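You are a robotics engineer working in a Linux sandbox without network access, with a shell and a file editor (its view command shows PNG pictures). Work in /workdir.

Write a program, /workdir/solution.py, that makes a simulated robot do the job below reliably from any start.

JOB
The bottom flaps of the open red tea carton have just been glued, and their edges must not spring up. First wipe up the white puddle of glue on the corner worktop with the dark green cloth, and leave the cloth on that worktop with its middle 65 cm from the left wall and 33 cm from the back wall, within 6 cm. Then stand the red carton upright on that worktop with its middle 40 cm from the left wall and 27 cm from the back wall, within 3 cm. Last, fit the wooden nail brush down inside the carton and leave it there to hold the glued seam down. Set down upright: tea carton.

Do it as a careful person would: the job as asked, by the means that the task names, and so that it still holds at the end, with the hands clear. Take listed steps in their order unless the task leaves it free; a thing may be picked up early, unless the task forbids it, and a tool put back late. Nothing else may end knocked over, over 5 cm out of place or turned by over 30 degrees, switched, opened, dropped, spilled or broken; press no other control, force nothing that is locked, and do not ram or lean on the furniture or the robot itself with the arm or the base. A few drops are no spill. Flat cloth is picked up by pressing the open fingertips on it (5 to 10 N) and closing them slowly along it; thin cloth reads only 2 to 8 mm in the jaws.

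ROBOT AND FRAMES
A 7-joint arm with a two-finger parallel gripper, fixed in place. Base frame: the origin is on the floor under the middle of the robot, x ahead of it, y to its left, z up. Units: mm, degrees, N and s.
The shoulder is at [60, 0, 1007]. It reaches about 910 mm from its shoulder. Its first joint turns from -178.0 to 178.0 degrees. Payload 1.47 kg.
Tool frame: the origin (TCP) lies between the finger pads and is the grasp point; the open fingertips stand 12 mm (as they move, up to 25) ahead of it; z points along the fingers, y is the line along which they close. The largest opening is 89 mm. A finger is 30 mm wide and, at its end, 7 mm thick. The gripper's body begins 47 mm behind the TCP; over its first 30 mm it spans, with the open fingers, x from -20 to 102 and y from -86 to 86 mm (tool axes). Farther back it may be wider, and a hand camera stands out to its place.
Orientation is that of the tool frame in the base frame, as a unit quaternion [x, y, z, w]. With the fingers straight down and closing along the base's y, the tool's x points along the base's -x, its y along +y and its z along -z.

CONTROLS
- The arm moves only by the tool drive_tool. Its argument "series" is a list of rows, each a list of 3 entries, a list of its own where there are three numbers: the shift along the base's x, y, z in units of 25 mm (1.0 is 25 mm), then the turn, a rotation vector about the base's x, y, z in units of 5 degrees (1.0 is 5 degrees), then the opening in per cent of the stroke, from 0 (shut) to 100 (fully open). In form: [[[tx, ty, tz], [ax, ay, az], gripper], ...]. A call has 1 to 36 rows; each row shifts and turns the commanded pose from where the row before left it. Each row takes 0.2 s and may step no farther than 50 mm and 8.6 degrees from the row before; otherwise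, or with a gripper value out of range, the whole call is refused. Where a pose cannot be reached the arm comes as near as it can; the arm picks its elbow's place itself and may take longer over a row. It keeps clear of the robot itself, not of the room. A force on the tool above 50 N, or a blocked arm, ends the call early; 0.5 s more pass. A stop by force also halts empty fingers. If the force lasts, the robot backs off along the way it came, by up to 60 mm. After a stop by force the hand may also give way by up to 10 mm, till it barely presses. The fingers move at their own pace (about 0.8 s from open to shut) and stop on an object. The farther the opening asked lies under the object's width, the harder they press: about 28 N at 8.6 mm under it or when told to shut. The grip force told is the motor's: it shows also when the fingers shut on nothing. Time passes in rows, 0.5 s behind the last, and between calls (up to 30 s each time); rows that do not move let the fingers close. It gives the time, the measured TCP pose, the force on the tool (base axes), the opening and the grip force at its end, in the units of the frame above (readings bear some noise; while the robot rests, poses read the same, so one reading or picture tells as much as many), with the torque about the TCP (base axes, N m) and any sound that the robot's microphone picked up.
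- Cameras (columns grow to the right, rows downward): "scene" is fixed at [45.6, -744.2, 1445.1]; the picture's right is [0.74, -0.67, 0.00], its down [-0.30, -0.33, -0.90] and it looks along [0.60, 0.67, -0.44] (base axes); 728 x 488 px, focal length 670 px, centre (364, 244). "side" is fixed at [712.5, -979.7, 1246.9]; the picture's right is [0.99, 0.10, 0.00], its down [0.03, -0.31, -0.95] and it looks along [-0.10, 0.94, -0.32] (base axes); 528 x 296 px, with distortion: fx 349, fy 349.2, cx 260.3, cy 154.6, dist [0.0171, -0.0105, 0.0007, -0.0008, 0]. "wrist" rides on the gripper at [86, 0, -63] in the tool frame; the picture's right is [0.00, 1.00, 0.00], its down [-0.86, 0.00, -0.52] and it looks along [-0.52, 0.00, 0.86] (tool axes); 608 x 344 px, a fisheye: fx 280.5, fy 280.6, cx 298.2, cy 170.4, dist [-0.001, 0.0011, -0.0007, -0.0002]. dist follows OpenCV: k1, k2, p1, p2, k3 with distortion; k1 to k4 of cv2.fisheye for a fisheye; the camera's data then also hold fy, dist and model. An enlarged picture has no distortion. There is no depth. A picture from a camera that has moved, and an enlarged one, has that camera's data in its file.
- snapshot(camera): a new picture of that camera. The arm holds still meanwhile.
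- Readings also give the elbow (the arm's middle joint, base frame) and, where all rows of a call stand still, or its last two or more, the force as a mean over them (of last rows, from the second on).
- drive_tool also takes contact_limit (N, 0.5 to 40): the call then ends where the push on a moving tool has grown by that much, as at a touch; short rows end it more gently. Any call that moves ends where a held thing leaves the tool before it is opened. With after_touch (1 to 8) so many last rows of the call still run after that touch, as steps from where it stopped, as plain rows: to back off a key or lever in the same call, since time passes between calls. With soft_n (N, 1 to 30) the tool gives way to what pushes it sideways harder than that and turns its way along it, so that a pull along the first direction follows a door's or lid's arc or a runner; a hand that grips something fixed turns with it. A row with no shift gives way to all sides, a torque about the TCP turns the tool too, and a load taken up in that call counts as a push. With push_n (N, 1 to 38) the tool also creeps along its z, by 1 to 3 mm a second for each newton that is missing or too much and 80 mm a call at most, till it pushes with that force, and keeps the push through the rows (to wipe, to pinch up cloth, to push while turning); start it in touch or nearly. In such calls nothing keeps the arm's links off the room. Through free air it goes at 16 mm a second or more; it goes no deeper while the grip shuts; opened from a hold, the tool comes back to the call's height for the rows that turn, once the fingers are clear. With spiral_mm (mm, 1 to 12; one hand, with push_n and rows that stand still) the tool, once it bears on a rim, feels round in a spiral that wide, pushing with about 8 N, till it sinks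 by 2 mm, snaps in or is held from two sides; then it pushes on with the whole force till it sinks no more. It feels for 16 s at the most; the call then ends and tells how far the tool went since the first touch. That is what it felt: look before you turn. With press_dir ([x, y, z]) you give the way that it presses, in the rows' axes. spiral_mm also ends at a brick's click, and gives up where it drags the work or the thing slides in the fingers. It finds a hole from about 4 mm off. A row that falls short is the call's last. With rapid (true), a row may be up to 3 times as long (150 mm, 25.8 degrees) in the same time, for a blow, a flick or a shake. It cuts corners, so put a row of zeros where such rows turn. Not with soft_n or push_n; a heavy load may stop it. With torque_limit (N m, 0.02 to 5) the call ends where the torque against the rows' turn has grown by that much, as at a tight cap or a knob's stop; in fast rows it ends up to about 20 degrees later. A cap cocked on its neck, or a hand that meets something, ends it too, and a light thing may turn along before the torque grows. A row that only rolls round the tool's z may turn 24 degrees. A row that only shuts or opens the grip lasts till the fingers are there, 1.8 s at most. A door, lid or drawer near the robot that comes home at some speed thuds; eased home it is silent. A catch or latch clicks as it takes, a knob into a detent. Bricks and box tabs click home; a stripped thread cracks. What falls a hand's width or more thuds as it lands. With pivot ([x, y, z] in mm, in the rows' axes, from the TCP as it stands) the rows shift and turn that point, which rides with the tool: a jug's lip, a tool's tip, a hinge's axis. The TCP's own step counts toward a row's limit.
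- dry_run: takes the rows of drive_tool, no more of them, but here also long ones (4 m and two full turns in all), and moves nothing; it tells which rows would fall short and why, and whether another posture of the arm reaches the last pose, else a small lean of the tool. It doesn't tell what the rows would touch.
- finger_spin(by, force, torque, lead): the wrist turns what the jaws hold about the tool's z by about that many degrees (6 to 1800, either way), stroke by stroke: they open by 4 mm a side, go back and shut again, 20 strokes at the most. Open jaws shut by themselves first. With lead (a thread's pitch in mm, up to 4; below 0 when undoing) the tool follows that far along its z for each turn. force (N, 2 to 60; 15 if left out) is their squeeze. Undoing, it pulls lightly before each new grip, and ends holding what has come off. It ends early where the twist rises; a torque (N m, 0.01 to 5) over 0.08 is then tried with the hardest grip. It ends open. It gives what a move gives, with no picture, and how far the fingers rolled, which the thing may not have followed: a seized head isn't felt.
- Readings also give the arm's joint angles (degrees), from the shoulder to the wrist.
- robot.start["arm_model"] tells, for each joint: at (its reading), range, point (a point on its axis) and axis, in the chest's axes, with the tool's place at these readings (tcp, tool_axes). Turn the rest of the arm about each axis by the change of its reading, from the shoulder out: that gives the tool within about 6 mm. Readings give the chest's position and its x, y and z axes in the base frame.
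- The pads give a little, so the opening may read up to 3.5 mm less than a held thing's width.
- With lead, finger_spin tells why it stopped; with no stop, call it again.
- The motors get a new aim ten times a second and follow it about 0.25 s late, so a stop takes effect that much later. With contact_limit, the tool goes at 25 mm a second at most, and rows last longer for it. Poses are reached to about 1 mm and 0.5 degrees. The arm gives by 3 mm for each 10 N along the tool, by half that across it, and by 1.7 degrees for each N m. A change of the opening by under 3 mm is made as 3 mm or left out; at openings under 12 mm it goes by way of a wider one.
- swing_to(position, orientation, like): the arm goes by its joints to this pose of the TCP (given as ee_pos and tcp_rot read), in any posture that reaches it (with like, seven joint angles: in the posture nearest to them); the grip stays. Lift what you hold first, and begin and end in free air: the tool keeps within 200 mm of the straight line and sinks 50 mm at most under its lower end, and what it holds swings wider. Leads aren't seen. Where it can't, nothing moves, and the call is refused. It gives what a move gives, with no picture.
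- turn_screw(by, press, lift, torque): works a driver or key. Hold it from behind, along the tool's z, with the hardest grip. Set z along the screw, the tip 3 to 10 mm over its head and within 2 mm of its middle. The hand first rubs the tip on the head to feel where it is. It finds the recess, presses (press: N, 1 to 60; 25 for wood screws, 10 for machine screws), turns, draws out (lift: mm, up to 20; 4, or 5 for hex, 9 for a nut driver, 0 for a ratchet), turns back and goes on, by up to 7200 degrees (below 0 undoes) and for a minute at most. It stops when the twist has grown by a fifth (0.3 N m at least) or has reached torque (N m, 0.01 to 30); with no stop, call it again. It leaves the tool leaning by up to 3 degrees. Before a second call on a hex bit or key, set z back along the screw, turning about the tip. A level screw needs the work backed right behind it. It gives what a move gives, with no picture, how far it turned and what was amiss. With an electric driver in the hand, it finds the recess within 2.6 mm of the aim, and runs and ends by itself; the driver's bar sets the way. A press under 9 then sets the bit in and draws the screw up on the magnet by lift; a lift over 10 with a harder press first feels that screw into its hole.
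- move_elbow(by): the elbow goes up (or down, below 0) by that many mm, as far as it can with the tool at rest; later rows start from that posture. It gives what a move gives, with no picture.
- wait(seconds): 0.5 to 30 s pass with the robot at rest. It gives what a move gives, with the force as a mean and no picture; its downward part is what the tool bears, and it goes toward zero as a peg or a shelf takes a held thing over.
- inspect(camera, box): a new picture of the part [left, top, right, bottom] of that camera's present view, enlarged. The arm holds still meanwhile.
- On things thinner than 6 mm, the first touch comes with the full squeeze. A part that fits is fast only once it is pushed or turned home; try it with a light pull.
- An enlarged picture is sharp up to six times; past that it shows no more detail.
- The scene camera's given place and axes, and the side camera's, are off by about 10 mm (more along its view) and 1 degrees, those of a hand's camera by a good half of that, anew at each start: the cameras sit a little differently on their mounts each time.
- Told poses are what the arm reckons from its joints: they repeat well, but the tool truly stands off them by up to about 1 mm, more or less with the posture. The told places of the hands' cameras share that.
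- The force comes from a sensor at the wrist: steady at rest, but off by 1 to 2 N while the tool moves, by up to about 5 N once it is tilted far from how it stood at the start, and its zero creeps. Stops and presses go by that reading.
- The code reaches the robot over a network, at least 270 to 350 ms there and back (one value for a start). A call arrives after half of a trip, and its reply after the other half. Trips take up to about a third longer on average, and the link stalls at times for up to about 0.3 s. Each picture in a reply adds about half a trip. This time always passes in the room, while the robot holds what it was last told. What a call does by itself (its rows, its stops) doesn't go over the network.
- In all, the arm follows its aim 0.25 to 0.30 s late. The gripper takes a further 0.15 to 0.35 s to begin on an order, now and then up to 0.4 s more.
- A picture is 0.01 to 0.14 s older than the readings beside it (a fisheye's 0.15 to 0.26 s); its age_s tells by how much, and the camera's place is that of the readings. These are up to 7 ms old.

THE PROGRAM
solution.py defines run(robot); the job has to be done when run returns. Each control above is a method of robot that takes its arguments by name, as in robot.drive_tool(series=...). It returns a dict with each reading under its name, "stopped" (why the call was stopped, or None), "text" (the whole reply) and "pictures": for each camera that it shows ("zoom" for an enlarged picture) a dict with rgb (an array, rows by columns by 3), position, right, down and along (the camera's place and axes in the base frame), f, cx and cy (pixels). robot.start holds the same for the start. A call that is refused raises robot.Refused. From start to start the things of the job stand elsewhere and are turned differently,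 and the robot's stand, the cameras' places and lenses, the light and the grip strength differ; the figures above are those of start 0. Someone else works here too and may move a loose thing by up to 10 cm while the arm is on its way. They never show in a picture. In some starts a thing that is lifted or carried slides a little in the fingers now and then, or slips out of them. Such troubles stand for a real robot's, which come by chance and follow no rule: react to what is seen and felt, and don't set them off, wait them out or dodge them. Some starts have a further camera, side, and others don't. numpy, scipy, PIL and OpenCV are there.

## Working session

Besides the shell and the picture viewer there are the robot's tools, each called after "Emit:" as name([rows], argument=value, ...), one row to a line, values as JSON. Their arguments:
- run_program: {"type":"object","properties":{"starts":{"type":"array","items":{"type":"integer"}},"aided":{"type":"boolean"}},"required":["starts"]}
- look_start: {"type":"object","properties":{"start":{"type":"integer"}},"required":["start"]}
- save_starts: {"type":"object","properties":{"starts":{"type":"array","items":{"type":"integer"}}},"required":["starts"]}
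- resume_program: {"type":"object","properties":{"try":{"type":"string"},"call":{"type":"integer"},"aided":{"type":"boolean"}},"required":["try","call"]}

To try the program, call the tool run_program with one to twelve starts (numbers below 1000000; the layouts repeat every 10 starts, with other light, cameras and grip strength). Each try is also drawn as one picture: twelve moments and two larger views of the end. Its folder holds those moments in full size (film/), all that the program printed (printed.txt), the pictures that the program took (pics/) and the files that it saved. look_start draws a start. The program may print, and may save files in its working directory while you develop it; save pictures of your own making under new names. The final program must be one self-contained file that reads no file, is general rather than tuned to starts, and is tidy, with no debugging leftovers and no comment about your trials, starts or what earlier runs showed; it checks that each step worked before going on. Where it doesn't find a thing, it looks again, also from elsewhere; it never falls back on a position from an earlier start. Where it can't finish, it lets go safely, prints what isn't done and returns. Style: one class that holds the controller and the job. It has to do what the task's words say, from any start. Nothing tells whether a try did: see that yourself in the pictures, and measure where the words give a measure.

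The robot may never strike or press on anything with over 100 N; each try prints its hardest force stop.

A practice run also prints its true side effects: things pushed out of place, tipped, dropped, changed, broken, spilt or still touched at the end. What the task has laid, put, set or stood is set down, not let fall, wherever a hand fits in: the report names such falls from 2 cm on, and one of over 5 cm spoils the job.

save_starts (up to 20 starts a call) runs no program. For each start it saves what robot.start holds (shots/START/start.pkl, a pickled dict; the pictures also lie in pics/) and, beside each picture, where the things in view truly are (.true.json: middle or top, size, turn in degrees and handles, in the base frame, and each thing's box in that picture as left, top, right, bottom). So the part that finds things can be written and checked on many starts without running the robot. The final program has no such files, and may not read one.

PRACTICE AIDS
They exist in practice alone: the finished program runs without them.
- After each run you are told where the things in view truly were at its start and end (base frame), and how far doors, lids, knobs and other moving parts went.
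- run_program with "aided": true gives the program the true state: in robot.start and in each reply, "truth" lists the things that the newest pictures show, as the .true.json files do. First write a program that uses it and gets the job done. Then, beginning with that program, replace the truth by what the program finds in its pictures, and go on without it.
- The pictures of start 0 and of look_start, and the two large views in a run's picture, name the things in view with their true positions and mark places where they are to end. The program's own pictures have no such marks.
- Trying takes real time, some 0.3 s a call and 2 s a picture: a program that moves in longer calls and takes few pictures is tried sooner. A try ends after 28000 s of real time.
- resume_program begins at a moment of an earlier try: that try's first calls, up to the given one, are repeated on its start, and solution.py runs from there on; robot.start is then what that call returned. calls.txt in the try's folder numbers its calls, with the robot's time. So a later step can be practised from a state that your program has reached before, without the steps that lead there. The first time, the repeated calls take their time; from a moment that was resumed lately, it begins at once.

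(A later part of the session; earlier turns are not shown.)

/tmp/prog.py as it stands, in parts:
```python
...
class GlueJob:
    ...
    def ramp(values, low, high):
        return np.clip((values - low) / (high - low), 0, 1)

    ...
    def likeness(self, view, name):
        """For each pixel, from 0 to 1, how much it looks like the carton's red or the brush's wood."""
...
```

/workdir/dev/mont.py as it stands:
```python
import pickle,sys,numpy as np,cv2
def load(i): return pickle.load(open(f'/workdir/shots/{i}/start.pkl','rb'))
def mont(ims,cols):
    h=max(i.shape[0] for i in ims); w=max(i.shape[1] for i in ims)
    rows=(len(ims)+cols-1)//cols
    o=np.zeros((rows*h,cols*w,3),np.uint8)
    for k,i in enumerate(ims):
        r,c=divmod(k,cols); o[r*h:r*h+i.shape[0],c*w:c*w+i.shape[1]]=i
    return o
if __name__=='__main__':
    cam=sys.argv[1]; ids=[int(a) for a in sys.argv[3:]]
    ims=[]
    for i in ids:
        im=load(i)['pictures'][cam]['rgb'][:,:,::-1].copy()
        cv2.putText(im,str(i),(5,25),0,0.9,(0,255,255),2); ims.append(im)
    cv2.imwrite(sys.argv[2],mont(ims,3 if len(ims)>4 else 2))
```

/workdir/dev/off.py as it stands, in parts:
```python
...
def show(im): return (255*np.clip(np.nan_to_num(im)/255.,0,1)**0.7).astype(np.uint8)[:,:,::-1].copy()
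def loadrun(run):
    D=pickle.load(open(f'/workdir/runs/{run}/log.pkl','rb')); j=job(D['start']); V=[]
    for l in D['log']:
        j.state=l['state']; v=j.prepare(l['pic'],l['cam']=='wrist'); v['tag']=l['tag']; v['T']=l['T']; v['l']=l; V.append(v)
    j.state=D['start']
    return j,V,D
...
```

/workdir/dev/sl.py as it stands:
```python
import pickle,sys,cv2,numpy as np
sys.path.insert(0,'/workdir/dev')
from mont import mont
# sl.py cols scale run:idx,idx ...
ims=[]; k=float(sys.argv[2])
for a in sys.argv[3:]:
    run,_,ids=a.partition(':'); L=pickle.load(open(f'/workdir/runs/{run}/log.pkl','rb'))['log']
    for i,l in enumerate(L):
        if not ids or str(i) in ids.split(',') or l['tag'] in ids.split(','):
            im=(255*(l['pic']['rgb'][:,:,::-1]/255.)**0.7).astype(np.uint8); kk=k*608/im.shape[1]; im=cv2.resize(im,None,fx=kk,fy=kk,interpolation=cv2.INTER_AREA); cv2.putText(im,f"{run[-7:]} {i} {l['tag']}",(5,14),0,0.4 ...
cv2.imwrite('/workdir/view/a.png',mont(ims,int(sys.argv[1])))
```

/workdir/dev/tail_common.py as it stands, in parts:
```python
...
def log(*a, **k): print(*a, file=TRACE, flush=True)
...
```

Emit:
run_program(starts=[0,1,2,3,4,5,6,7,8,9], aided=true)

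```text
start 0: the program ran to its end; ended at 189 s after 76 calls; force stops 0; side effects: none; picture: runs/018_start0/film.png
truly, at the start (base frame, mm): dark green cloth middle [552.0, 113.0, 863.0], its own corners [[598.0, 173.0, 855.0], [588.0, 162.0, 861.0], [612.0, 145.0, 855.0], [555.0, 180.0, 864.0]], 29% lying open; corner worktop top [675.0, -35.0, 850.0], turned -90.0 degrees; tea box middle [735.0, 176.0, 889.0], turned -90.0 degrees; nail brush middle [583.0, 296.0, 867.0], turned 21.0 degrees
truly, at the end (base frame, mm): dark green cloth middle [578.0, -259.0, 863.0], its own corners [[624.0, -198.0, 857.0], [615.0, -205.0, 862.0], [638.0, -229.0, 855.0], [580.0, -189.0, 867.0]], 29% lying open; corner worktop top [675.0, -35.0, 850.0], turned -90.0 degrees; tea box middle [639.0, -10.0, 889.0], turned -88.0 degrees; nail brush middle [592.0, 262.0, 867.0], turned 44.0 degrees; baking paper box middle [820.0, 150.0, 874.0], turned -90.0 degrees; left black switch middle [889.0, 37.0, 999.0], turned to -6.0 degrees (shut -6.0, open 6.0); right black switch middle [889.0, 13.0, 999.0], turned to -6.0 degrees (shut -6.0, open 6.0)
truly, parts that move: right black switch turns from -6 (shut) to 6 (open) degrees: -6 at the start, -6 to -6 on the way, -6 at the end; left black switch turns from -6 (shut) to 6 (open) degrees: -6 at the start, -6 to -6 on the way, -6 at the end; night light switch turns from -8 (shut) to 8 (open) degrees: -8 at the start, -8 to -8 on the way, -8 at the end

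start 1: the program ran to its end; ended at 205 s after 82 calls; force stops 0; side effects: none; picture: runs/018_start1/film.png
truly, at the start (base frame, mm): dark green cloth middle [311.0, 470.0, 863.0], its own corners [[301.0, 545.0, 855.0], [301.0, 530.0, 861.0], [330.0, 536.0, 855.0], [265.0, 520.0, 864.0]], 29% lying open; corner worktop top [502.0, 453.0, 850.0], turned -45.0 degrees; tea box middle [410.0, 536.0, 889.0], turned -45.0 degrees; nail brush middle [179.0, 630.0, 867.0], turned -99.0 degrees
truly, at the end (base frame, mm): dark green cloth middle [592.0, 228.0, 865.0], its own corners [[575.0, 305.0, 855.0], [580.0, 290.0, 870.0], [603.0, 292.0, 853.0], [540.0, 277.0, 868.0]], 28% lying open; corner worktop top [502.0, 453.0, 850.0], turned -45.0 degrees; tea box middle [454.0, 446.0, 889.0], turned -45.0 degrees; nail brush middle [476.0, 434.0, 901.0], turned 132.0 degrees; baking paper box middle [486.0, 674.0, 874.0], turned -45.0 degrees; left black switch middle [603.0, 655.0, 999.0], turned to -6.0 degrees (shut -6.0, open 6.0); right black switch middle [620.0, 638.0, 999.0], turned to -6.0 degrees (shut -6.0, open 6.0)
truly, parts that move: right black switch turns from -6 (shut) to 6 (open) degrees: -6 at the start, -6 to -6 on the way, -6 at the end; left black switch turns from -6 (shut) to 6 (open) degrees: -6 at the start, -6 to -6 on the way, -6 at the end; night light switch turns from -8 (shut) to 8 (open) degrees: -8 at the start, -8 to -8 on the way, -8 at the end

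start 2: the program ran to its end; ended at 190 s after 72 calls; force stops 0; side effects: none; picture: runs/018_start2/film.png
truly, at the start (base frame, mm): dark green cloth middle [311.0, 400.0, 863.0], its own corners [[300.0, 474.0, 855.0], [301.0, 460.0, 861.0], [330.0, 465.0, 855.0], [265.0, 449.0, 864.0]], 29% lying open; corner worktop top [502.0, 382.0, 850.0], turned -45.0 degrees; tea box middle [311.0, 624.0, 889.0], turned -45.0 degrees; nail brush middle [208.0, 496.0, 867.0], turned 141.0 degrees
truly, at the end (base frame, mm): dark green cloth middle [587.0, 157.0, 863.0], its own corners [[575.0, 233.0, 856.0], [577.0, 221.0, 864.0], [608.0, 220.0, 854.0], [541.0, 207.0, 866.0]], 29% lying open; corner worktop top [502.0, 382.0, 850.0], turned -45.0 degrees; tea box middle [452.0, 373.0, 889.0], turned -45.0 degrees; nail brush middle [463.0, 360.0, 870.0], turned -50.0 degrees; baking paper box middle [468.0, 621.0, 874.0], turned -45.0 degrees; left black switch middle [602.0, 584.0, 999.0], turned to -6.0 degrees (shut -6.0, open 6.0); right black switch middle [619.0, 567.0, 999.0], turned to -6.0 degrees (shut -6.0, open 6.0)
truly, parts that move: right black switch turns from -6 (shut) to 6 (open) degrees: -6 at the start, -6 to -6 on the way, -6 at the end; left black switch turns from -6 (shut) to 6 (open) degrees: -6 at the start, -6 to -6 on the way, -6 at the end; night light switch turns from -8 (shut) to 8 (open) degrees: -8 at the start, -8 to -8 on the way, -8 at the end

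start 3: the program ran to its end; ended at 195 s after 74 calls; force stops 0; side effects: none; picture: runs/018_start3/film.png
truly, at the start (base frame, mm): dark green cloth middle [275.0, 435.0, 863.0], its own corners [[265.0, 510.0, 855.0], [265.0, 495.0, 861.0], [295.0, 501.0, 855.0], [230.0, 485.0, 864.0]], 29% lying open; corner worktop top [467.0, 417.0, 850.0], turned -45.0 degrees; tea box middle [384.0, 591.0, 889.0], turned -45.0 degrees; nail brush middle [241.0, 735.0, 867.0], turned -31.0 degrees
truly, at the end (base frame, mm): dark green cloth middle [558.0, 190.0, 863.0], its own corners [[549.0, 267.0, 857.0], [548.0, 254.0, 862.0], [580.0, 253.0, 855.0], [512.0, 240.0, 866.0]], 29% lying open; corner worktop top [467.0, 417.0, 850.0], turned -45.0 degrees; tea box middle [419.0, 409.0, 889.0], turned -45.0 degrees; nail brush middle [392.0, 458.0, 947.0], turned -43.0 degrees; baking paper box middle [454.0, 634.0, 874.0], turned -45.0 degrees; left black switch middle [567.0, 620.0, 999.0], turned to -6.0 degrees (shut -6.0, open 6.0); right black switch middle [584.0, 603.0, 999.0], turned to -6.0 degrees (shut -6.0, open 6.0)
truly, parts that move: right black switch turns from -6 (shut) to 6 (open) degrees: -6 at the start, -6 to -6 on the way, -6 at the end; left black switch turns from -6 (shut) to 6 (open) degrees: -6 at the start, -6 to -6 on the way, -6 at the end; night light switch turns from -8 (shut) to 8 (open) degrees: -8 at the start, -8 to -8 on the way, -8 at the end

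start 4: the program ran to its end; ended at 233 s after 89 calls; force stops 0; side effects: none; picture: runs/018_start4/film.png
truly, at the start (base frame, mm): dark green cloth middle [205.0, 506.0, 863.0], its own corners [[194.0, 580.0, 855.0], [195.0, 566.0, 861.0], [224.0, 571.0, 855.0], [159.0, 555.0, 864.0]], 29% lying open; corner worktop top [396.0, 488.0, 850.0], turned -45.0 degrees; tea box middle [115.0, 706.0, 889.0], turned -45.0 degrees; nail brush middle [63.0, 610.0, 867.0], turned -10.0 degrees
truly, at the end (base frame, mm): dark green cloth middle [482.0, 262.0, 863.0], its own corners [[473.0, 339.0, 857.0], [470.0, 326.0, 863.0], [503.0, 326.0, 856.0], [434.0, 312.0, 867.0]], 29% lying open; corner worktop top [396.0, 488.0, 850.0], turned -45.0 degrees; tea box middle [345.0, 479.0, 889.0], turned -45.0 degrees; nail brush middle [191.0, 563.0, 867.0], turned -44.0 degrees; baking paper box middle [364.0, 725.0, 874.0], turned -45.0 degrees; left black switch middle [496.0, 690.0, 999.0], turned to -6.0 degrees (shut -6.0, open 6.0); right black switch middle [513.0, 673.0, 999.0], turned to -6.0 degrees (shut -6.0, open 6.0)
truly, parts that move: night light switch turns from -8 (shut) to 8 (open) degrees: -8 at the start, -8 to -8 on the way, -8 at the end; right black switch turns from -6 (shut) to 6 (open) degrees: -6 at the start, -6 to -6 on the way, -6 at the end; left black switch turns from -6 (shut) to 6 (open) degrees: -6 at the start, -6 to -6 on the way, -6 at the end

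start 5: the program ran to its end; ended at 194 s after 75 calls; force stops 0; side effects: none; picture: runs/018_start5/film.png
truly, at the start (base frame, mm): dark green cloth middle [435.0, -275.0, 863.0], its own corners [[510.0, -265.0, 855.0], [495.0, -266.0, 861.0], [501.0, -295.0, 855.0], [485.0, -230.0, 864.0]], 29% lying open; corner worktop top [417.0, -467.0, 850.0], turned -135.0 degrees; tea box middle [673.0, -293.0, 889.0], turned -135.0 degrees; nail brush middle [562.0, -211.0, 867.0], turned 23.0 degrees
truly, at the end (base frame, mm): dark green cloth middle [194.0, -552.0, 863.0], its own corners [[270.0, -543.0, 857.0], [258.0, -541.0, 863.0], [256.0, -574.0, 855.0], [243.0, -506.0, 866.0]], 29% lying open; corner worktop top [417.0, -467.0, 850.0], turned -135.0 degrees; tea box middle [412.0, -413.0, 889.0], turned -134.0 degrees; nail brush middle [543.0, -301.0, 867.0], turned -138.0 degrees; baking paper box middle [658.0, -431.0, 874.0], turned -135.0 degrees; mug middle [406.0, -387.0, 1379.0], turned 105.0 degrees; left black switch middle [620.0, -567.0, 999.0], turned to -6.0 degrees (shut -6.0, open 6.0); right black switch middle [603.0, -584.0, 999.0], turned to -6.0 degrees (shut -6.0, open 6.0)
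truly, parts that move: left black switch turns from -6 (shut) to 6 (open) degrees: -6 at the start, -6 to -6 on the way, -6 at the end; right black switch turns from -6 (shut) to 6 (open) degrees: -6 at the start, -6 to -6 on the way, -6 at the end; night light switch turns from -8 (shut) to 8 (open) degrees: -8 at the start, -8 to -8 on the way, -8 at the end

start 6: the program ran to its end; ended at 204 s after 78 calls; force stops 0; side effects: none; picture: runs/018_start6/film.png
truly, at the start (base frame, mm): dark green cloth middle [205.0, 506.0, 863.0], its own corners [[194.0, 580.0, 855.0], [195.0, 566.0, 861.0], [224.0, 571.0, 855.0], [159.0, 555.0, 864.0]], 29% lying open; corner worktop top [396.0, 488.0, 850.0], turned -45.0 degrees; tea box middle [213.0, 808.0, 889.0], turned -45.0 degrees; nail brush middle [282.0, 620.0, 867.0], turned -44.0 degrees
truly, at the end (base frame, mm): dark green cloth middle [483.0, 264.0, 863.0], its own corners [[472.0, 340.0, 856.0], [472.0, 327.0, 863.0], [505.0, 326.0, 854.0], [437.0, 313.0, 866.0]], 29% lying open; corner worktop top [396.0, 488.0, 850.0], turned -45.0 degrees; tea box middle [412.0, 523.0, 889.0], turned -36.0 degrees; nail brush middle [224.0, 608.0, 867.0], turned 146.0 degrees; baking paper box middle [429.0, 712.0, 874.0], turned -45.0 degrees; left black switch middle [496.0, 690.0, 999.0], turned to -6.0 degrees (shut -6.0, open 6.0); right black switch middle [513.0, 673.0, 999.0], turned to -6.0 degrees (shut -6.0, open 6.0)
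truly, parts that move: night light switch turns from -8 (shut) to 8 (open) degrees: -8 at the start, -8 to -8 on the way, -8 at the end; right black switch turns from -6 (shut) to 6 (open) degrees: -6 at the start, -6 to -6 on the way, -6 at the end; left black switch turns from -6 (shut) to 6 (open) degrees: -6 at the start, -6 to -6 on the way, -6 at the end

start 7: the program ran to its end; ended at 215 s after 89 calls; force stops 0; side effects: none; picture: runs/018_start7/film.png
truly, at the start (base frame, mm): dark green cloth middle [275.0, 506.0, 863.0], its own corners [[265.0, 581.0, 855.0], [265.0, 566.0, 861.0], [295.0, 571.0, 855.0], [230.0, 555.0, 864.0]], 29% lying open; corner worktop top [466.0, 488.0, 850.0], turned -45.0 degrees; tea box middle [436.0, 634.0, 889.0], turned -45.0 degrees; nail brush middle [169.0, 610.0, 867.0], turned -3.0 degrees; spray bottle trigger middle [630.0, -234.0, 1075.0], turned to -0.0 degrees (shut 0.0, open 20.0)
truly, at the end (base frame, mm): dark green cloth middle [551.0, 262.0, 863.0], its own corners [[542.0, 339.0, 857.0], [540.0, 326.0, 862.0], [573.0, 325.0, 855.0], [504.0, 313.0, 866.0]], 30% lying open; corner worktop top [466.0, 488.0, 850.0], turned -45.0 degrees; tea box middle [415.0, 483.0, 889.0], turned -45.0 degrees; nail brush middle [309.0, 515.0, 867.0], turned -128.0 degrees; left black switch middle [567.0, 690.0, 999.0], turned to -6.0 degrees (shut -6.0, open 6.0); baking paper box middle [510.0, 723.0, 874.0], turned -45.0 degrees; right black switch middle [584.0, 673.0, 999.0], turned to -6.0 degrees (shut -6.0, open 6.0)
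truly, parts that move: spray bottle trigger turns from 0 (shut) to 20 (open) degrees: -0 at the start, -0 to -0 on the way, -0 at the end; right black switch turns from -6 (shut) to 6 (open) degrees: -6 at the start, -6 to -6 on the way, -6 at the end; left black switch turns from -6 (shut) to 6 (open) degrees: -6 at the start, -6 to -6 on the way, -6 at the end; night light switch turns from -8 (shut) to 8 (open) degrees: -8 at the start, -8 to -8 on the way, -8 at the end

start 8: the program ran to its end; ended at 210 s after 83 calls; force stops 0; side effects: none; picture: runs/018_start8/film.png
truly, at the start (base frame, mm): dark green cloth middle [275.0, 506.0, 863.0], its own corners [[265.0, 581.0, 855.0], [265.0, 566.0, 861.0], [295.0, 571.0, 855.0], [230.0, 555.0, 864.0]], 29% lying open; corner worktop top [466.0, 488.0, 850.0], turned -45.0 degrees; tea box middle [238.0, 722.0, 889.0], turned -45.0 degrees; nail brush middle [179.0, 635.0, 867.0], turned -169.0 degrees
truly, at the end (base frame, mm): dark green cloth middle [553.0, 263.0, 863.0], its own corners [[543.0, 339.0, 857.0], [543.0, 327.0, 863.0], [574.0, 326.0, 855.0], [506.0, 312.0, 866.0]], 29% lying open; corner worktop top [466.0, 488.0, 850.0], turned -45.0 degrees; tea box middle [415.0, 482.0, 889.0], turned -44.0 degrees; nail brush middle [321.0, 649.0, 867.0], turned 74.0 degrees; baking paper box middle [431.0, 728.0, 874.0], turned -45.0 degrees; left black switch middle [567.0, 690.0, 999.0], turned to -6.0 degrees (shut -6.0, open 6.0); right black switch middle [584.0, 673.0, 999.0], turned to -6.0 degrees (shut -6.0, open 6.0)
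truly, parts that move: right black switch turns from -6 (shut) to 6 (open) degrees: -6 at the start, -6 to -6 on the way, -6 at the end; left black switch turns from -6 (shut) to 6 (open) degrees: -6 at the start, -6 to -6 on the way, -6 at the end; night light switch turns from -8 (shut) to 8 (open) degrees: -8 at the start, -8 to -8 on the way, -8 at the end

start 9: the program ran to its end; ended at 196 s after 74 calls; force stops 0; side effects: none; picture: runs/018_start9/film.png
truly, at the start (base frame, mm): dark green cloth middle [452.0, 163.0, 863.0], its own corners [[498.0, 223.0, 855.0], [488.0, 212.0, 861.0], [512.0, 195.0, 855.0], [455.0, 230.0, 864.0]], 29% lying open; corner worktop top [575.0, 15.0, 850.0], turned -90.0 degrees; tea box middle [613.0, 236.0, 889.0], turned -90.0 degrees; nail brush middle [481.0, 369.0, 867.0], turned 114.0 degrees
truly, at the end (base frame, mm): dark green cloth middle [476.0, -205.0, 863.0], its own corners [[522.0, -144.0, 856.0], [512.0, -153.0, 863.0], [535.0, -177.0, 855.0], [478.0, -138.0, 866.0]], 29% lying open; corner worktop top [575.0, 15.0, 850.0], turned -90.0 degrees; tea box middle [535.0, 45.0, 889.0], turned -89.0 degrees; nail brush middle [503.0, 170.0, 867.0], turned 99.0 degrees; baking paper box middle [720.0, 194.0, 874.0], turned -90.0 degrees; left black switch middle [789.0, 87.0, 999.0], turned to -6.0 degrees (shut -6.0, open 6.0); right black switch middle [789.0, 63.0, 999.0], turned to -6.0 degrees (shut -6.0, open 6.0)
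truly, parts that move: right black switch turns from -6 (shut) to 6 (open) degrees: -6 at the start, -6 to -6 on the way, -6 at the end; left black switch turns from -6 (shut) to 6 (open) degrees: -6 at the start, -6 to -6 on the way, -6 at the end; night light switch turns from -8 (shut) to 8 (open) degrees: -8 at the start, -8 to -8 on the way, -8 at the end
```

```bash
cd /workdir && for i in 0 1 2 3 4 5 6 7 8 9; do echo "== $i"; cat runs/018_start$i/printed.txt; sed -n '/choose:brush/,$p' runs/018_start$i/trace.txt | grep -E "^<|left the" | cut -c1-260; done; python - <<'EOF'
import pickle,sys,cv2,numpy as np
sys.path.insert(0,'/workdir/dev')
from mont import mont
ims=[]
for i in range(10):
    L=[l for l in pickle.load(open(f'/workdir/runs/018_start{i}/log.pkl','rb'))['log'] if l['tag']=='drop']
    for l in L[:2]:
        im=(255*(l['pic']['rgb'][:,:,::-1]/255.)**0.7).astype(np.uint8); im=cv2.resize(im,None,fx=.7,fy=.7,interpolation=cv2.INTER_AREA); cv2.putText(im,str(i),(5,14),0,0.5,(0,255,255),1); ims.append(im)
cv2.imwrite('/workdir/view/a.png',mont(ims,4))
EOF
```

```text
== 0
== 1
== 2
== 3
== 4
== 5
== 6
== 7
== 8
== 9
```

View /workdir/view/a.png

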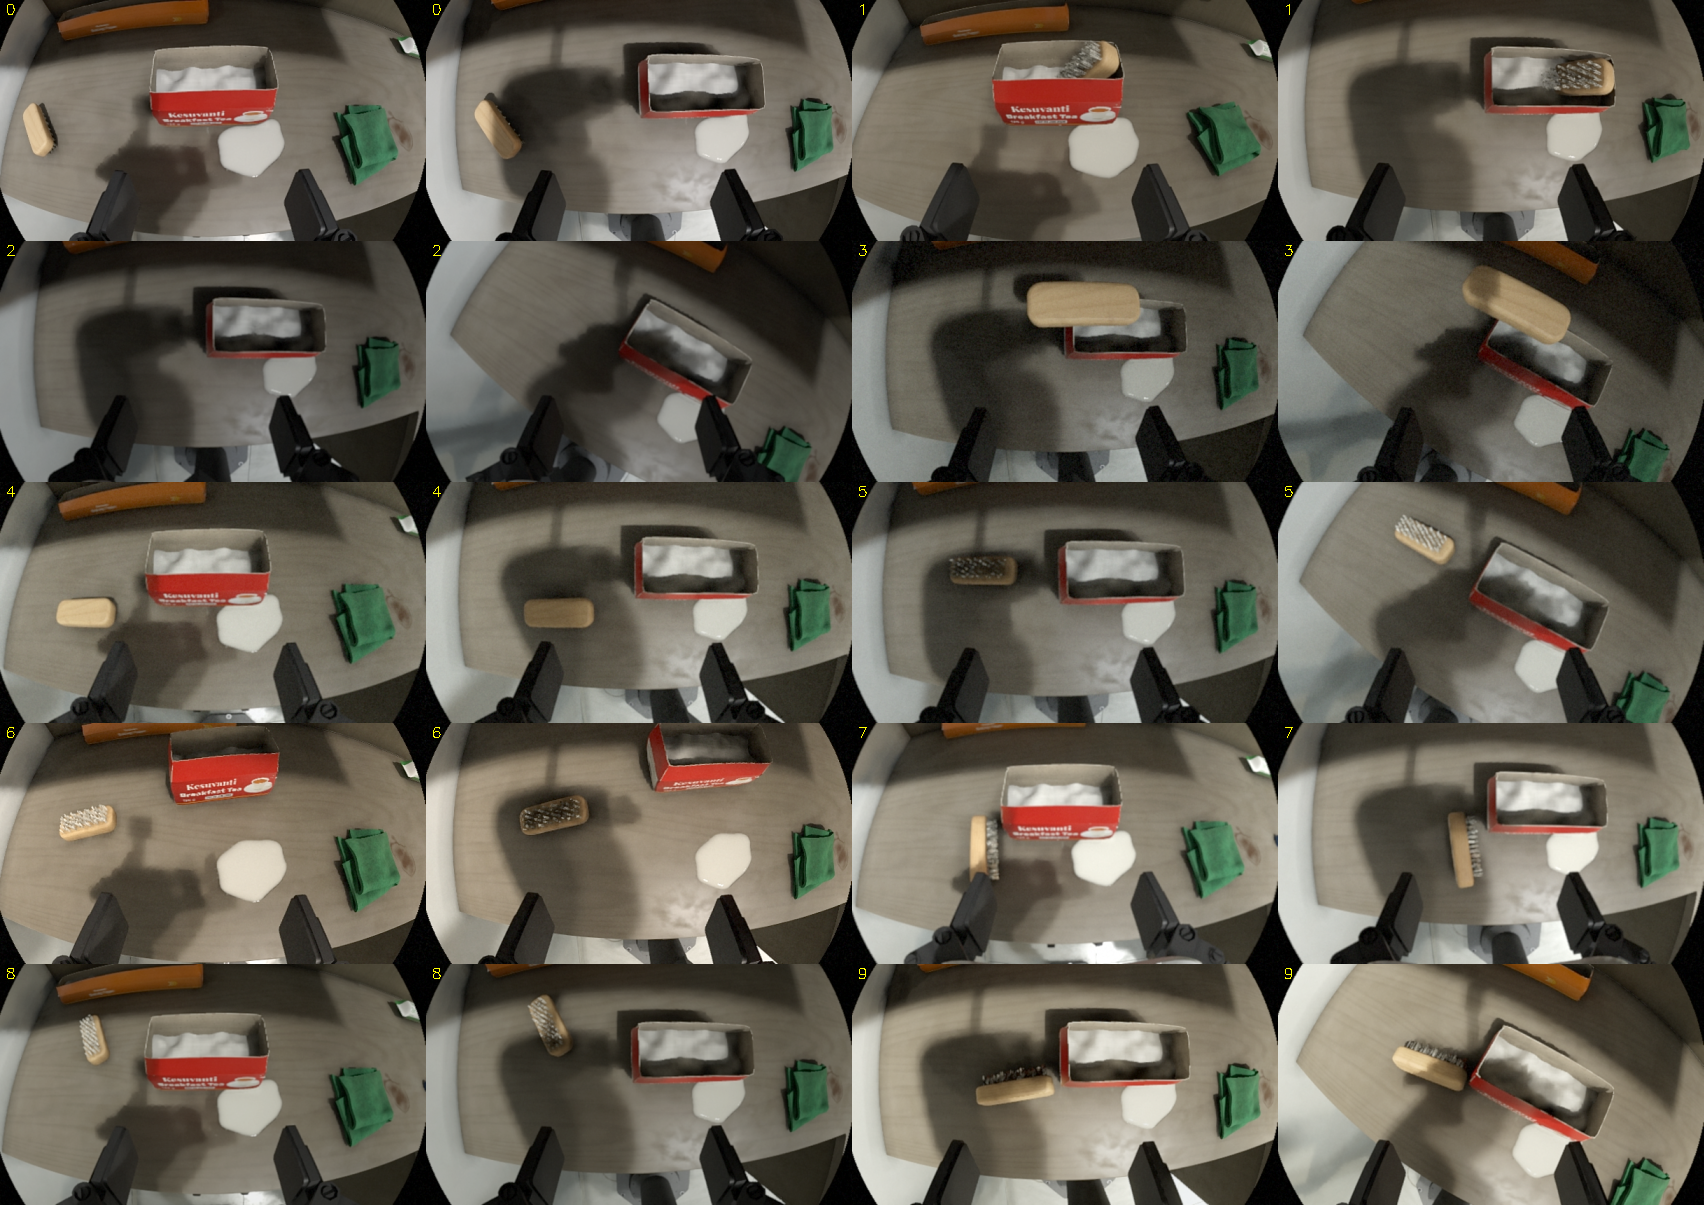

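```bash
cd /workdir && ls -la runs/018_start6 | head -12; tail -45 runs/018_start6/trace.txt | cut -c1-220
```

```text
total 17660
drwxr-xr-x  4 agent agent     4096 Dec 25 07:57 .
drwxr-xr-x 65 agent agent     4096 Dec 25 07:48 ..
-rw-r--r--  1 agent agent     1614 Jan  1  1970 calls.txt
drwxr-xr-x  2 agent agent     4096 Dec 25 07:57 film
-rw-r--r--  1 agent agent  1301497 Jan  1  1970 film.png
-rw-r--r--  1 agent agent 16678372 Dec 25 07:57 log.pkl
drwxr-xr-x  2 agent agent     4096 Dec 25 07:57 pics
-rw-r--r--  1 agent agent        0 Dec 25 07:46 printed.txt
-rw-r--r--  1 agent agent    72735 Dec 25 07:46 solution.py
-rw-r--r--  1 agent agent     7029 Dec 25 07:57 trace.txt
  #36 drive22  t98 p[108, -250, 135] yaw105 tilt[50, 14] J[-49, -37, 127, 105, 9, 4, 28] F[0.1, 0.2, -0.3] w88.8 
  #37 look 12 
  #38 drive3  t101 p[109, -250, 135] yaw105 tilt[50, 14] J[-49, -37, 127, 105, 9, 4, 28] F[-0.1, 0.5, -0.3] w28.0 
  #39 drive19  t106 p[541, -400, 195] yaw90 tilt[38, 0] J[29, -39, 16, 153, 22, 28, -15] F[0.0, 0.6, -0.1] w28.0 
  #40 swing0  t108 p[541, -400, 195] yaw90 tilt[38, 0] J[45, -38, 0, 154, 0, 26, 0] F[0.2, 0.4, 0.1] w28.0 
  #41 drive19  t112 p[135, -164, 118] yaw93 tilt[33, -7] J[67, 53, 34, 54, -59, 66, 57] F[0.2, 0.2, 0.0] w28.0 
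  #42 look 13 
  #43 drive19 {'contact_limit': 3} t117 p[141, -135, 75] yaw93 tilt[33, -7] J[68, 60, 32, 47, -60, 63, 54] F[-0.5, 0.2, -0.1] w28.0 
  #44 drive6  t121 p[142, -135, 75] yaw93 tilt[33, -7] J[68, 60, 32, 46, -60, 64, 54] F[0.2, 0.4, 0.0] w4.0 
  #45 drive4  t122 p[141, -135, 93] yaw93 tilt[33, -7] J[69, 60, 32, 44, -59, 65, 53] F[-0.3, 0.4, -1.7] w4.0 
  #46 drive29  t129 p[465, -271, 93] yaw93 tilt[33, -7] J[12, 2, 41, 131, -40, 19, 41] F[-0.2, 0.4, -1.3] w4.0 
  #47 drive14 {'contact_limit': 3} t132 p[465, -271, 75] yaw93 tilt[33, -7] J[14, 5, 40, 131, -48, 18, 47] F[0.1, 0.0, -0.1] w3.6 stopped in row 12: the force on the tool changed by as much as was asked; the commanded po
  #48 drive4  t134 p[465, -271, 75] yaw93 tilt[33, -7] J[14, 5, 40, 131, -48, 18, 47] F[0.0, 0.5, -0.2] w24.0 
  #49 drive10  t137 p[457, -307, 129] yaw93 tilt[33, -7] J[18, -10, 38, 137, -19, 21, 25] F[0.0, 0.2, -0.2] w24.0 
  #50 drive3  t140 p[457, -307, 129] yaw93 tilt[33, -7] J[18, -10, 38, 137, -19, 21, 26] F[0.3, 0.4, 0.0] w88.8 
  #51 drive7  t142 p[402, -392, 135] yaw90 tilt[52, 0] J[23, -33, 44, 163, -11, -7, 39] F[0.0, 0.4, -0.4] w88.8 
  #52 look 14 
  #53 drive9  t145 p[541, -399, 195] yaw90 tilt[38, 0] J[51, -38, -6, 153, -7, 27, 5] F[-0.2, 0.7, -0.2] w88.8 
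  #54 drive14  t149 p[258, -295, 141] yaw90 tilt[30, 0] J[48, 8, 31, 114, -34, 38, 55] F[-0.1, 0.2, -0.1] w88.8 
  #55 look 15 
  #56 drive3  t154 p[258, -295, 141] yaw90 tilt[30, 0] J[48, 8, 31, 114, -34, 38, 55] F[0.0, 0.0, -0.1] w58.0 
  #57 drive20  t159 p[309, -219, 87] yaw181 tilt[0, 15] J[30, 40, 45, 80, -14, 65, -64] F[0.1, -0.3, -0.3] w58.0 
  #58 look 16 
  #59 drive17 {'contact_limit': 3} t164 p[296, -220, 45] yaw181 tilt[0, 15] J[32, 42, 44, 83, -16, 59, -63] F[0.2, 0.3, -0.3] w58.0 
  #60 drive8  t166 p[296, -220, 45] yaw181 tilt[0, 15] J[32, 42, 44, 83, -16, 59, -63] F[0.0, 0.1, -0.2] w36.0 
  #61 drive5  t169 p[296, -220, 67] yaw181 tilt[0, 15] J[32, 41, 44, 82, -15, 62, -63] F[-0.1, 0.2, -1.0] w36.0 
  #62 drive11  t172 p[359, -270, 130] yaw181 tilt[0, 15] J[16, 25, 51, 95, -5, 65, -71] F[0.1, 0.1, -0.6] w36.0 
  #63 drive5  t174 p[359, -270, 130] yaw181 tilt[0, 15] J[16, 25, 51, 95, -5, 65, -71] F[0.1, 0.2, 0.0] w50.0 
< DROPPED 78
  #64 drive3  t176 p[359, -270, 130] yaw181 tilt[0, 15] J[16, 25, 51, 95, -5, 65, -71] F[-0.2, 0.1, -0.1] w88.8 
  #65 drive21  t181 p[541, -399, 194] yaw90 tilt[38, 0] J[8, -45, 34, 150, 45, 36, -32] F[-0.3, 0.4, 0.0] w88.8 
  #66 swing0  t183 p[541, -400, 195] yaw90 tilt[38, 0] J[45, -38, 0, 153, 0, 27, 1] F[-0.2, 0.2, 0.3] w88.8 
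  #67 drive9  t186 p[400, -392, 135] yaw90 tilt[52, 0] J[23, -33, 46, 163, -2, -6, 32] F[0.0, 0.5, 0.1] w88.8 
  #68 look 17 drop
  #69 drive6  t188 p[330, -345, 165] yaw90 tilt[30, 0] J[23, -14, 48, 130, -5, 32, 30] F[-0.4, 0.1, 0.4] w88.8 
  #70 look 18 drop
  #71 drive10  t192 p[378, -353, 149] yaw120 tilt[35, 20] J[56, -17, 10, 145, 37, 14, -41] F[-0.4, 0.4, 0.1] w88.8 
  #72 look 19 drop
  #73 drive17  t197 p[282, -354, 149] yaw60 tilt[35, -20] J[41, 3, 47, 118, -49, 58, 99] F[-0.2, 0.2, 0.3] w88.8 
  #74 look 20 drop
  #75 drive12  t201 p[330, -405, 137] yaw90 tilt[60, 0] J[34, -27, 39, 149, -94, 12, 122] F[-0.1, 0.7, 0.3] w88.8 
  #76 look 21 drop
  #77 drive6  t203 p[250, -398, 172] yaw90 tilt[48, 0] J[49, -16, 36, 137, -50, 27, 81] F[0.0, 0.5, -0.2] w88.8 
  #78 look 22 drop
< T {'name': 'nail brush', 'centre': [224.0, 608.0, 867.0], 'size': [95.0, 36.0, 34.0], 'yaw': 146.0, 'tilt': 180, 'foot_top_z': [850.0, 884.0]}
```

```bash
cd /workdir && python dev/sl.py 3 0.8 018_start6:13,14,15,16,17 && python - <<'EOF'
import pickle
L=pickle.load(open('/workdir/runs/018_start6/log.pkl','rb'))['log']
for i,l in enumerate(L[9:],9): print(i,l['n'],l['state']['t'],l['T']['tea box']['centre'],l['T']['tea box']['yaw'],l['T']['nail brush']['centre'])
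EOF
ls runs/018_start6/film
```

```text
9 21 49.8 [213.0, 808.0, 889.0] -45.0 [282.0, 620.0, 867.0]
10 24 55.0 [213.0, 808.0, 889.0] -45.0 [282.0, 620.0, 867.0]
11 35 92.0 [213.0, 808.0, 889.0] -45.0 [282.0, 620.0, 867.0]
12 37 97.9 [213.0, 808.0, 889.0] -45.0 [282.0, 620.0, 867.0]
13 42 112.2 [213.0, 808.0, 889.0] -45.0 [282.0, 620.0, 867.0]
14 52 141.8 [345.0, 483.0, 889.0] -44.0 [282.0, 620.0, 867.0]
15 55 148.8 [345.0, 483.0, 889.0] -44.0 [282.0, 620.0, 867.0]
16 58 158.7 [345.0, 483.0, 889.0] -44.0 [282.0, 620.0, 867.0]
17 68 185.7 [412.0, 523.0, 889.0] -36.0 [224.0, 608.0, 867.0]
18 70 188.4 [412.0, 523.0, 889.0] -36.0 [224.0, 608.0, 867.0]
19 72 191.7 [412.0, 523.0, 889.0] -36.0 [224.0, 608.0, 867.0]
20 74 196.9 [412.0, 523.0, 889.0] -36.0 [224.0, 608.0, 867.0]
21 76 200.7 [412.0, 523.0, 889.0] -36.0 [224.0, 608.0, 867.0]
22 78 203.3 [412.0, 523.0, 889.0] -36.0 [224.0, 608.0, 867.0]
00_0s.png
01_16s.png
02_43s.png
03_55s.png
04_69s.png
05_85s.png
06_106s.png
07_121s.png
08_137s.png
09_154s.png
10_183s.png
11_204s.png
```

View /workdir/view/a.png

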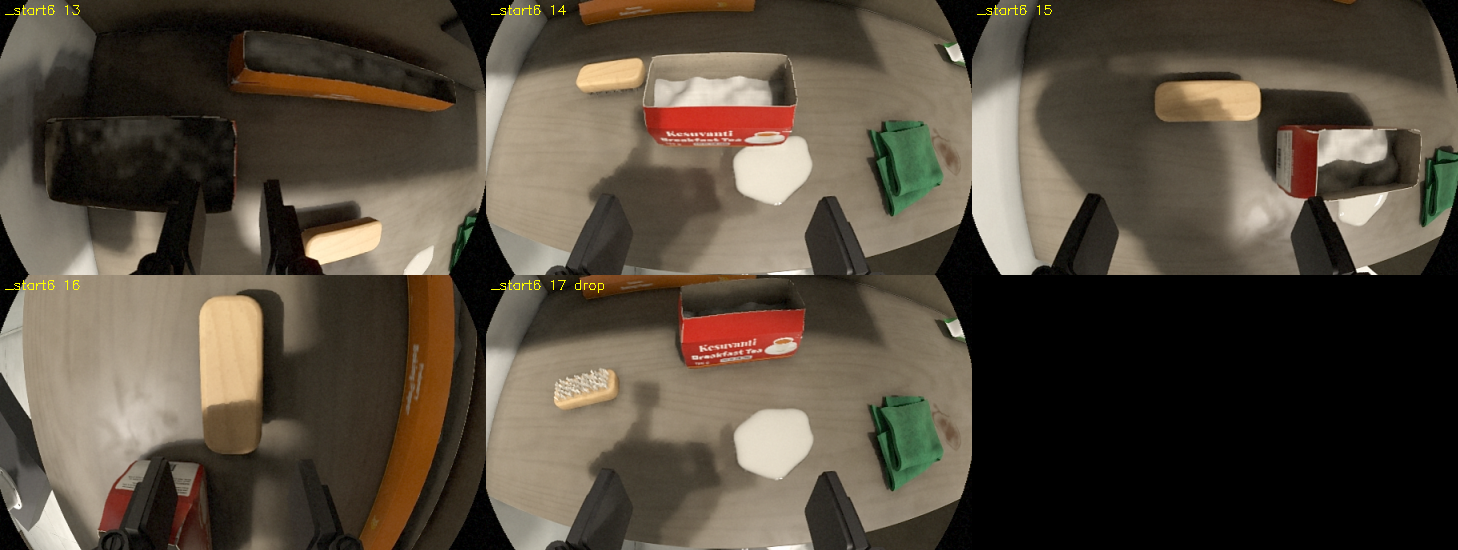

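```bash
cd /workdir && python - <<'EOF'
import pickle,os,numpy as np
for run in sorted(os.listdir('/workdir/runs')):
    if run[:3] not in ('013','014','015','016','017','018'): continue
    try: L=pickle.load(open(f'/workdir/runs/{run}/log.pkl','rb'))['log']
    except Exception as e: continue
    for a,b in zip(L,L[1:]):
        if b['n']-a['n']>6: continue
        for n in ('tea box','nail brush','dark green cloth'):
            if n in a['T'] and n in b['T']:
                d=np.linalg.norm(np.subtract(a['T'][n]['centre'],b['T'][n]['centre']))
                if 20<d<120 and not (b['n']-a['n']>4 and a['tag'].startswith(('insert','is_still'))): print(run,n,round(d),'dyaw',b['T'][n]['yaw']-a['T'][n]['yaw'],a['tag'],a['n'],a['state']['t'],'->',b['tag'],b['n'],b['state']['t'])
EOF
python dev/sl.py 4 0.7 016_start2{0,1,2,3,4,5,6,7,8,9}:insert_brush 015_start{1,6}:insert_brush
```

```text
013_start0 nail brush 76 dyaw 0.0 fit_brush 80 232.3 -> fit_brush 82 239.2
014_start1 tea box 82 dyaw -3.0 find:carton 48 144.5 -> has_moved:carton 53 154.2
016_start20 tea box 86 dyaw 0.0 find:carton 48 137.1 -> is_still_there:carton 52 146.8
016_start21 nail brush 73 dyaw 2.0 find:brush 67 190.4 -> is_still_there:brush 70 196.1
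016_start25 tea box 57 dyaw 2.0 find:carton 48 137.1 -> is_still_there:carton 52 146.8
016_start26 tea box 60 dyaw 0.0 find:carton 59 165.9 -> is_still_there:carton 62 172.0
016_start27 nail brush 61 dyaw -2.0 find:brush 65 180.6 -> is_still_there:brush 68 188.0
016_start28 nail brush 86 dyaw 4.0 find:brush 65 189.4 -> is_still_there:brush 68 195.7
017_start2 tea box 87 dyaw 10.0 find:carton 48 138.9 -> is_still_there:carton 51 144.4
017_start8 nail brush 86 dyaw 0.0 find:brush 64 182.0 -> is_still_there:brush 67 188.3
018_start4 tea box 99 dyaw 1.0  37 100.0 ->  40 106.6
018_start7 tea box 74 dyaw 3.0  39 100.7 ->  42 106.2
```

View /workdir/view/a.png

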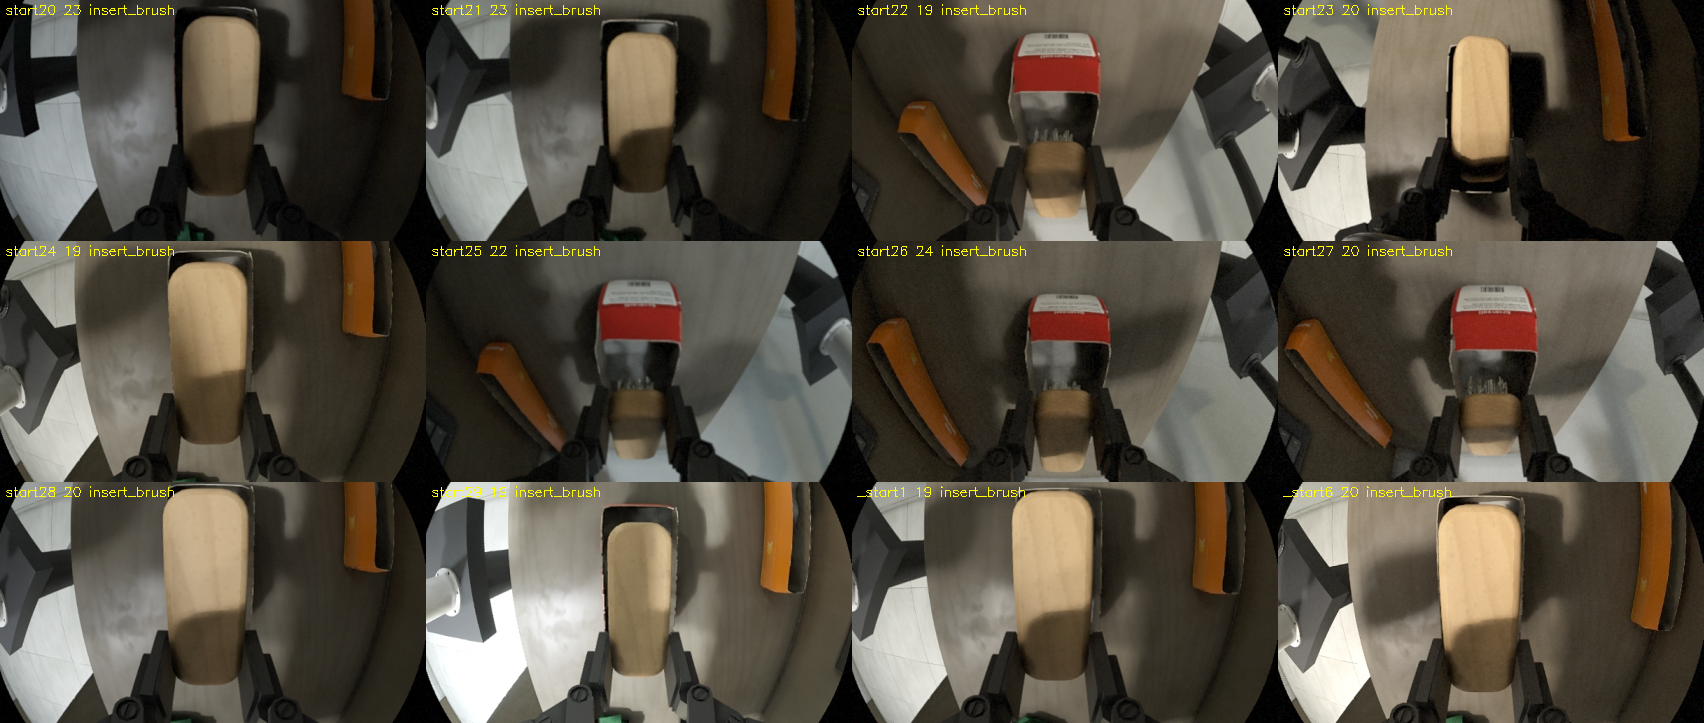

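```bash
cd /workdir && cat > /tmp/br.py <<'EOF'
from off import *
ims=[]
def tex(j,v):
    grey=cv2.GaussianBlur(v['log'].mean(axis=2),(0,0),0.6); k=np.ones((7,7))
    t=cv2.morphologyEx(grey,cv2.MORPH_CLOSE,k)-cv2.morphologyEx(grey,cv2.MORPH_OPEN,k)
    return cv2.morphologyEx(cv2.blur(t,(3,3)),cv2.MORPH_OPEN,np.ones((5,5)))
for run,idx in [('018_start%d'%i,-3) for i in (1,3,5,6,7,8,9)]+[('017_start7',21),('017_start5',19),('017_start4',21)]:
    j,V,D=loadrun(run); v=V[idx]; l=v['l']; j.axes,j.origin,j.camera_error=l['axes'],l['origin'],l['err']
    t=tex(j,v); w=j.likeness(v,'brush'); c=j.likeness(v,'carton')
    b=j.ramp(t,0.12,0.25)*(1-c)*v['free']
    ims+=[show(v['rgb'])[:,:,:],(np.dstack([b,w,np.clip(t*2,0,1)*0.6])*255).astype(np.uint8)]
cv2.imwrite('/workdir/view/a.png',mont([cv2.resize(i,None,fx=.7,fy=.7,interpolation=cv2.INTER_AREA) for i in ims],4))
EOF
dev/py /tmp/br.py
```

```text
(no output)
```

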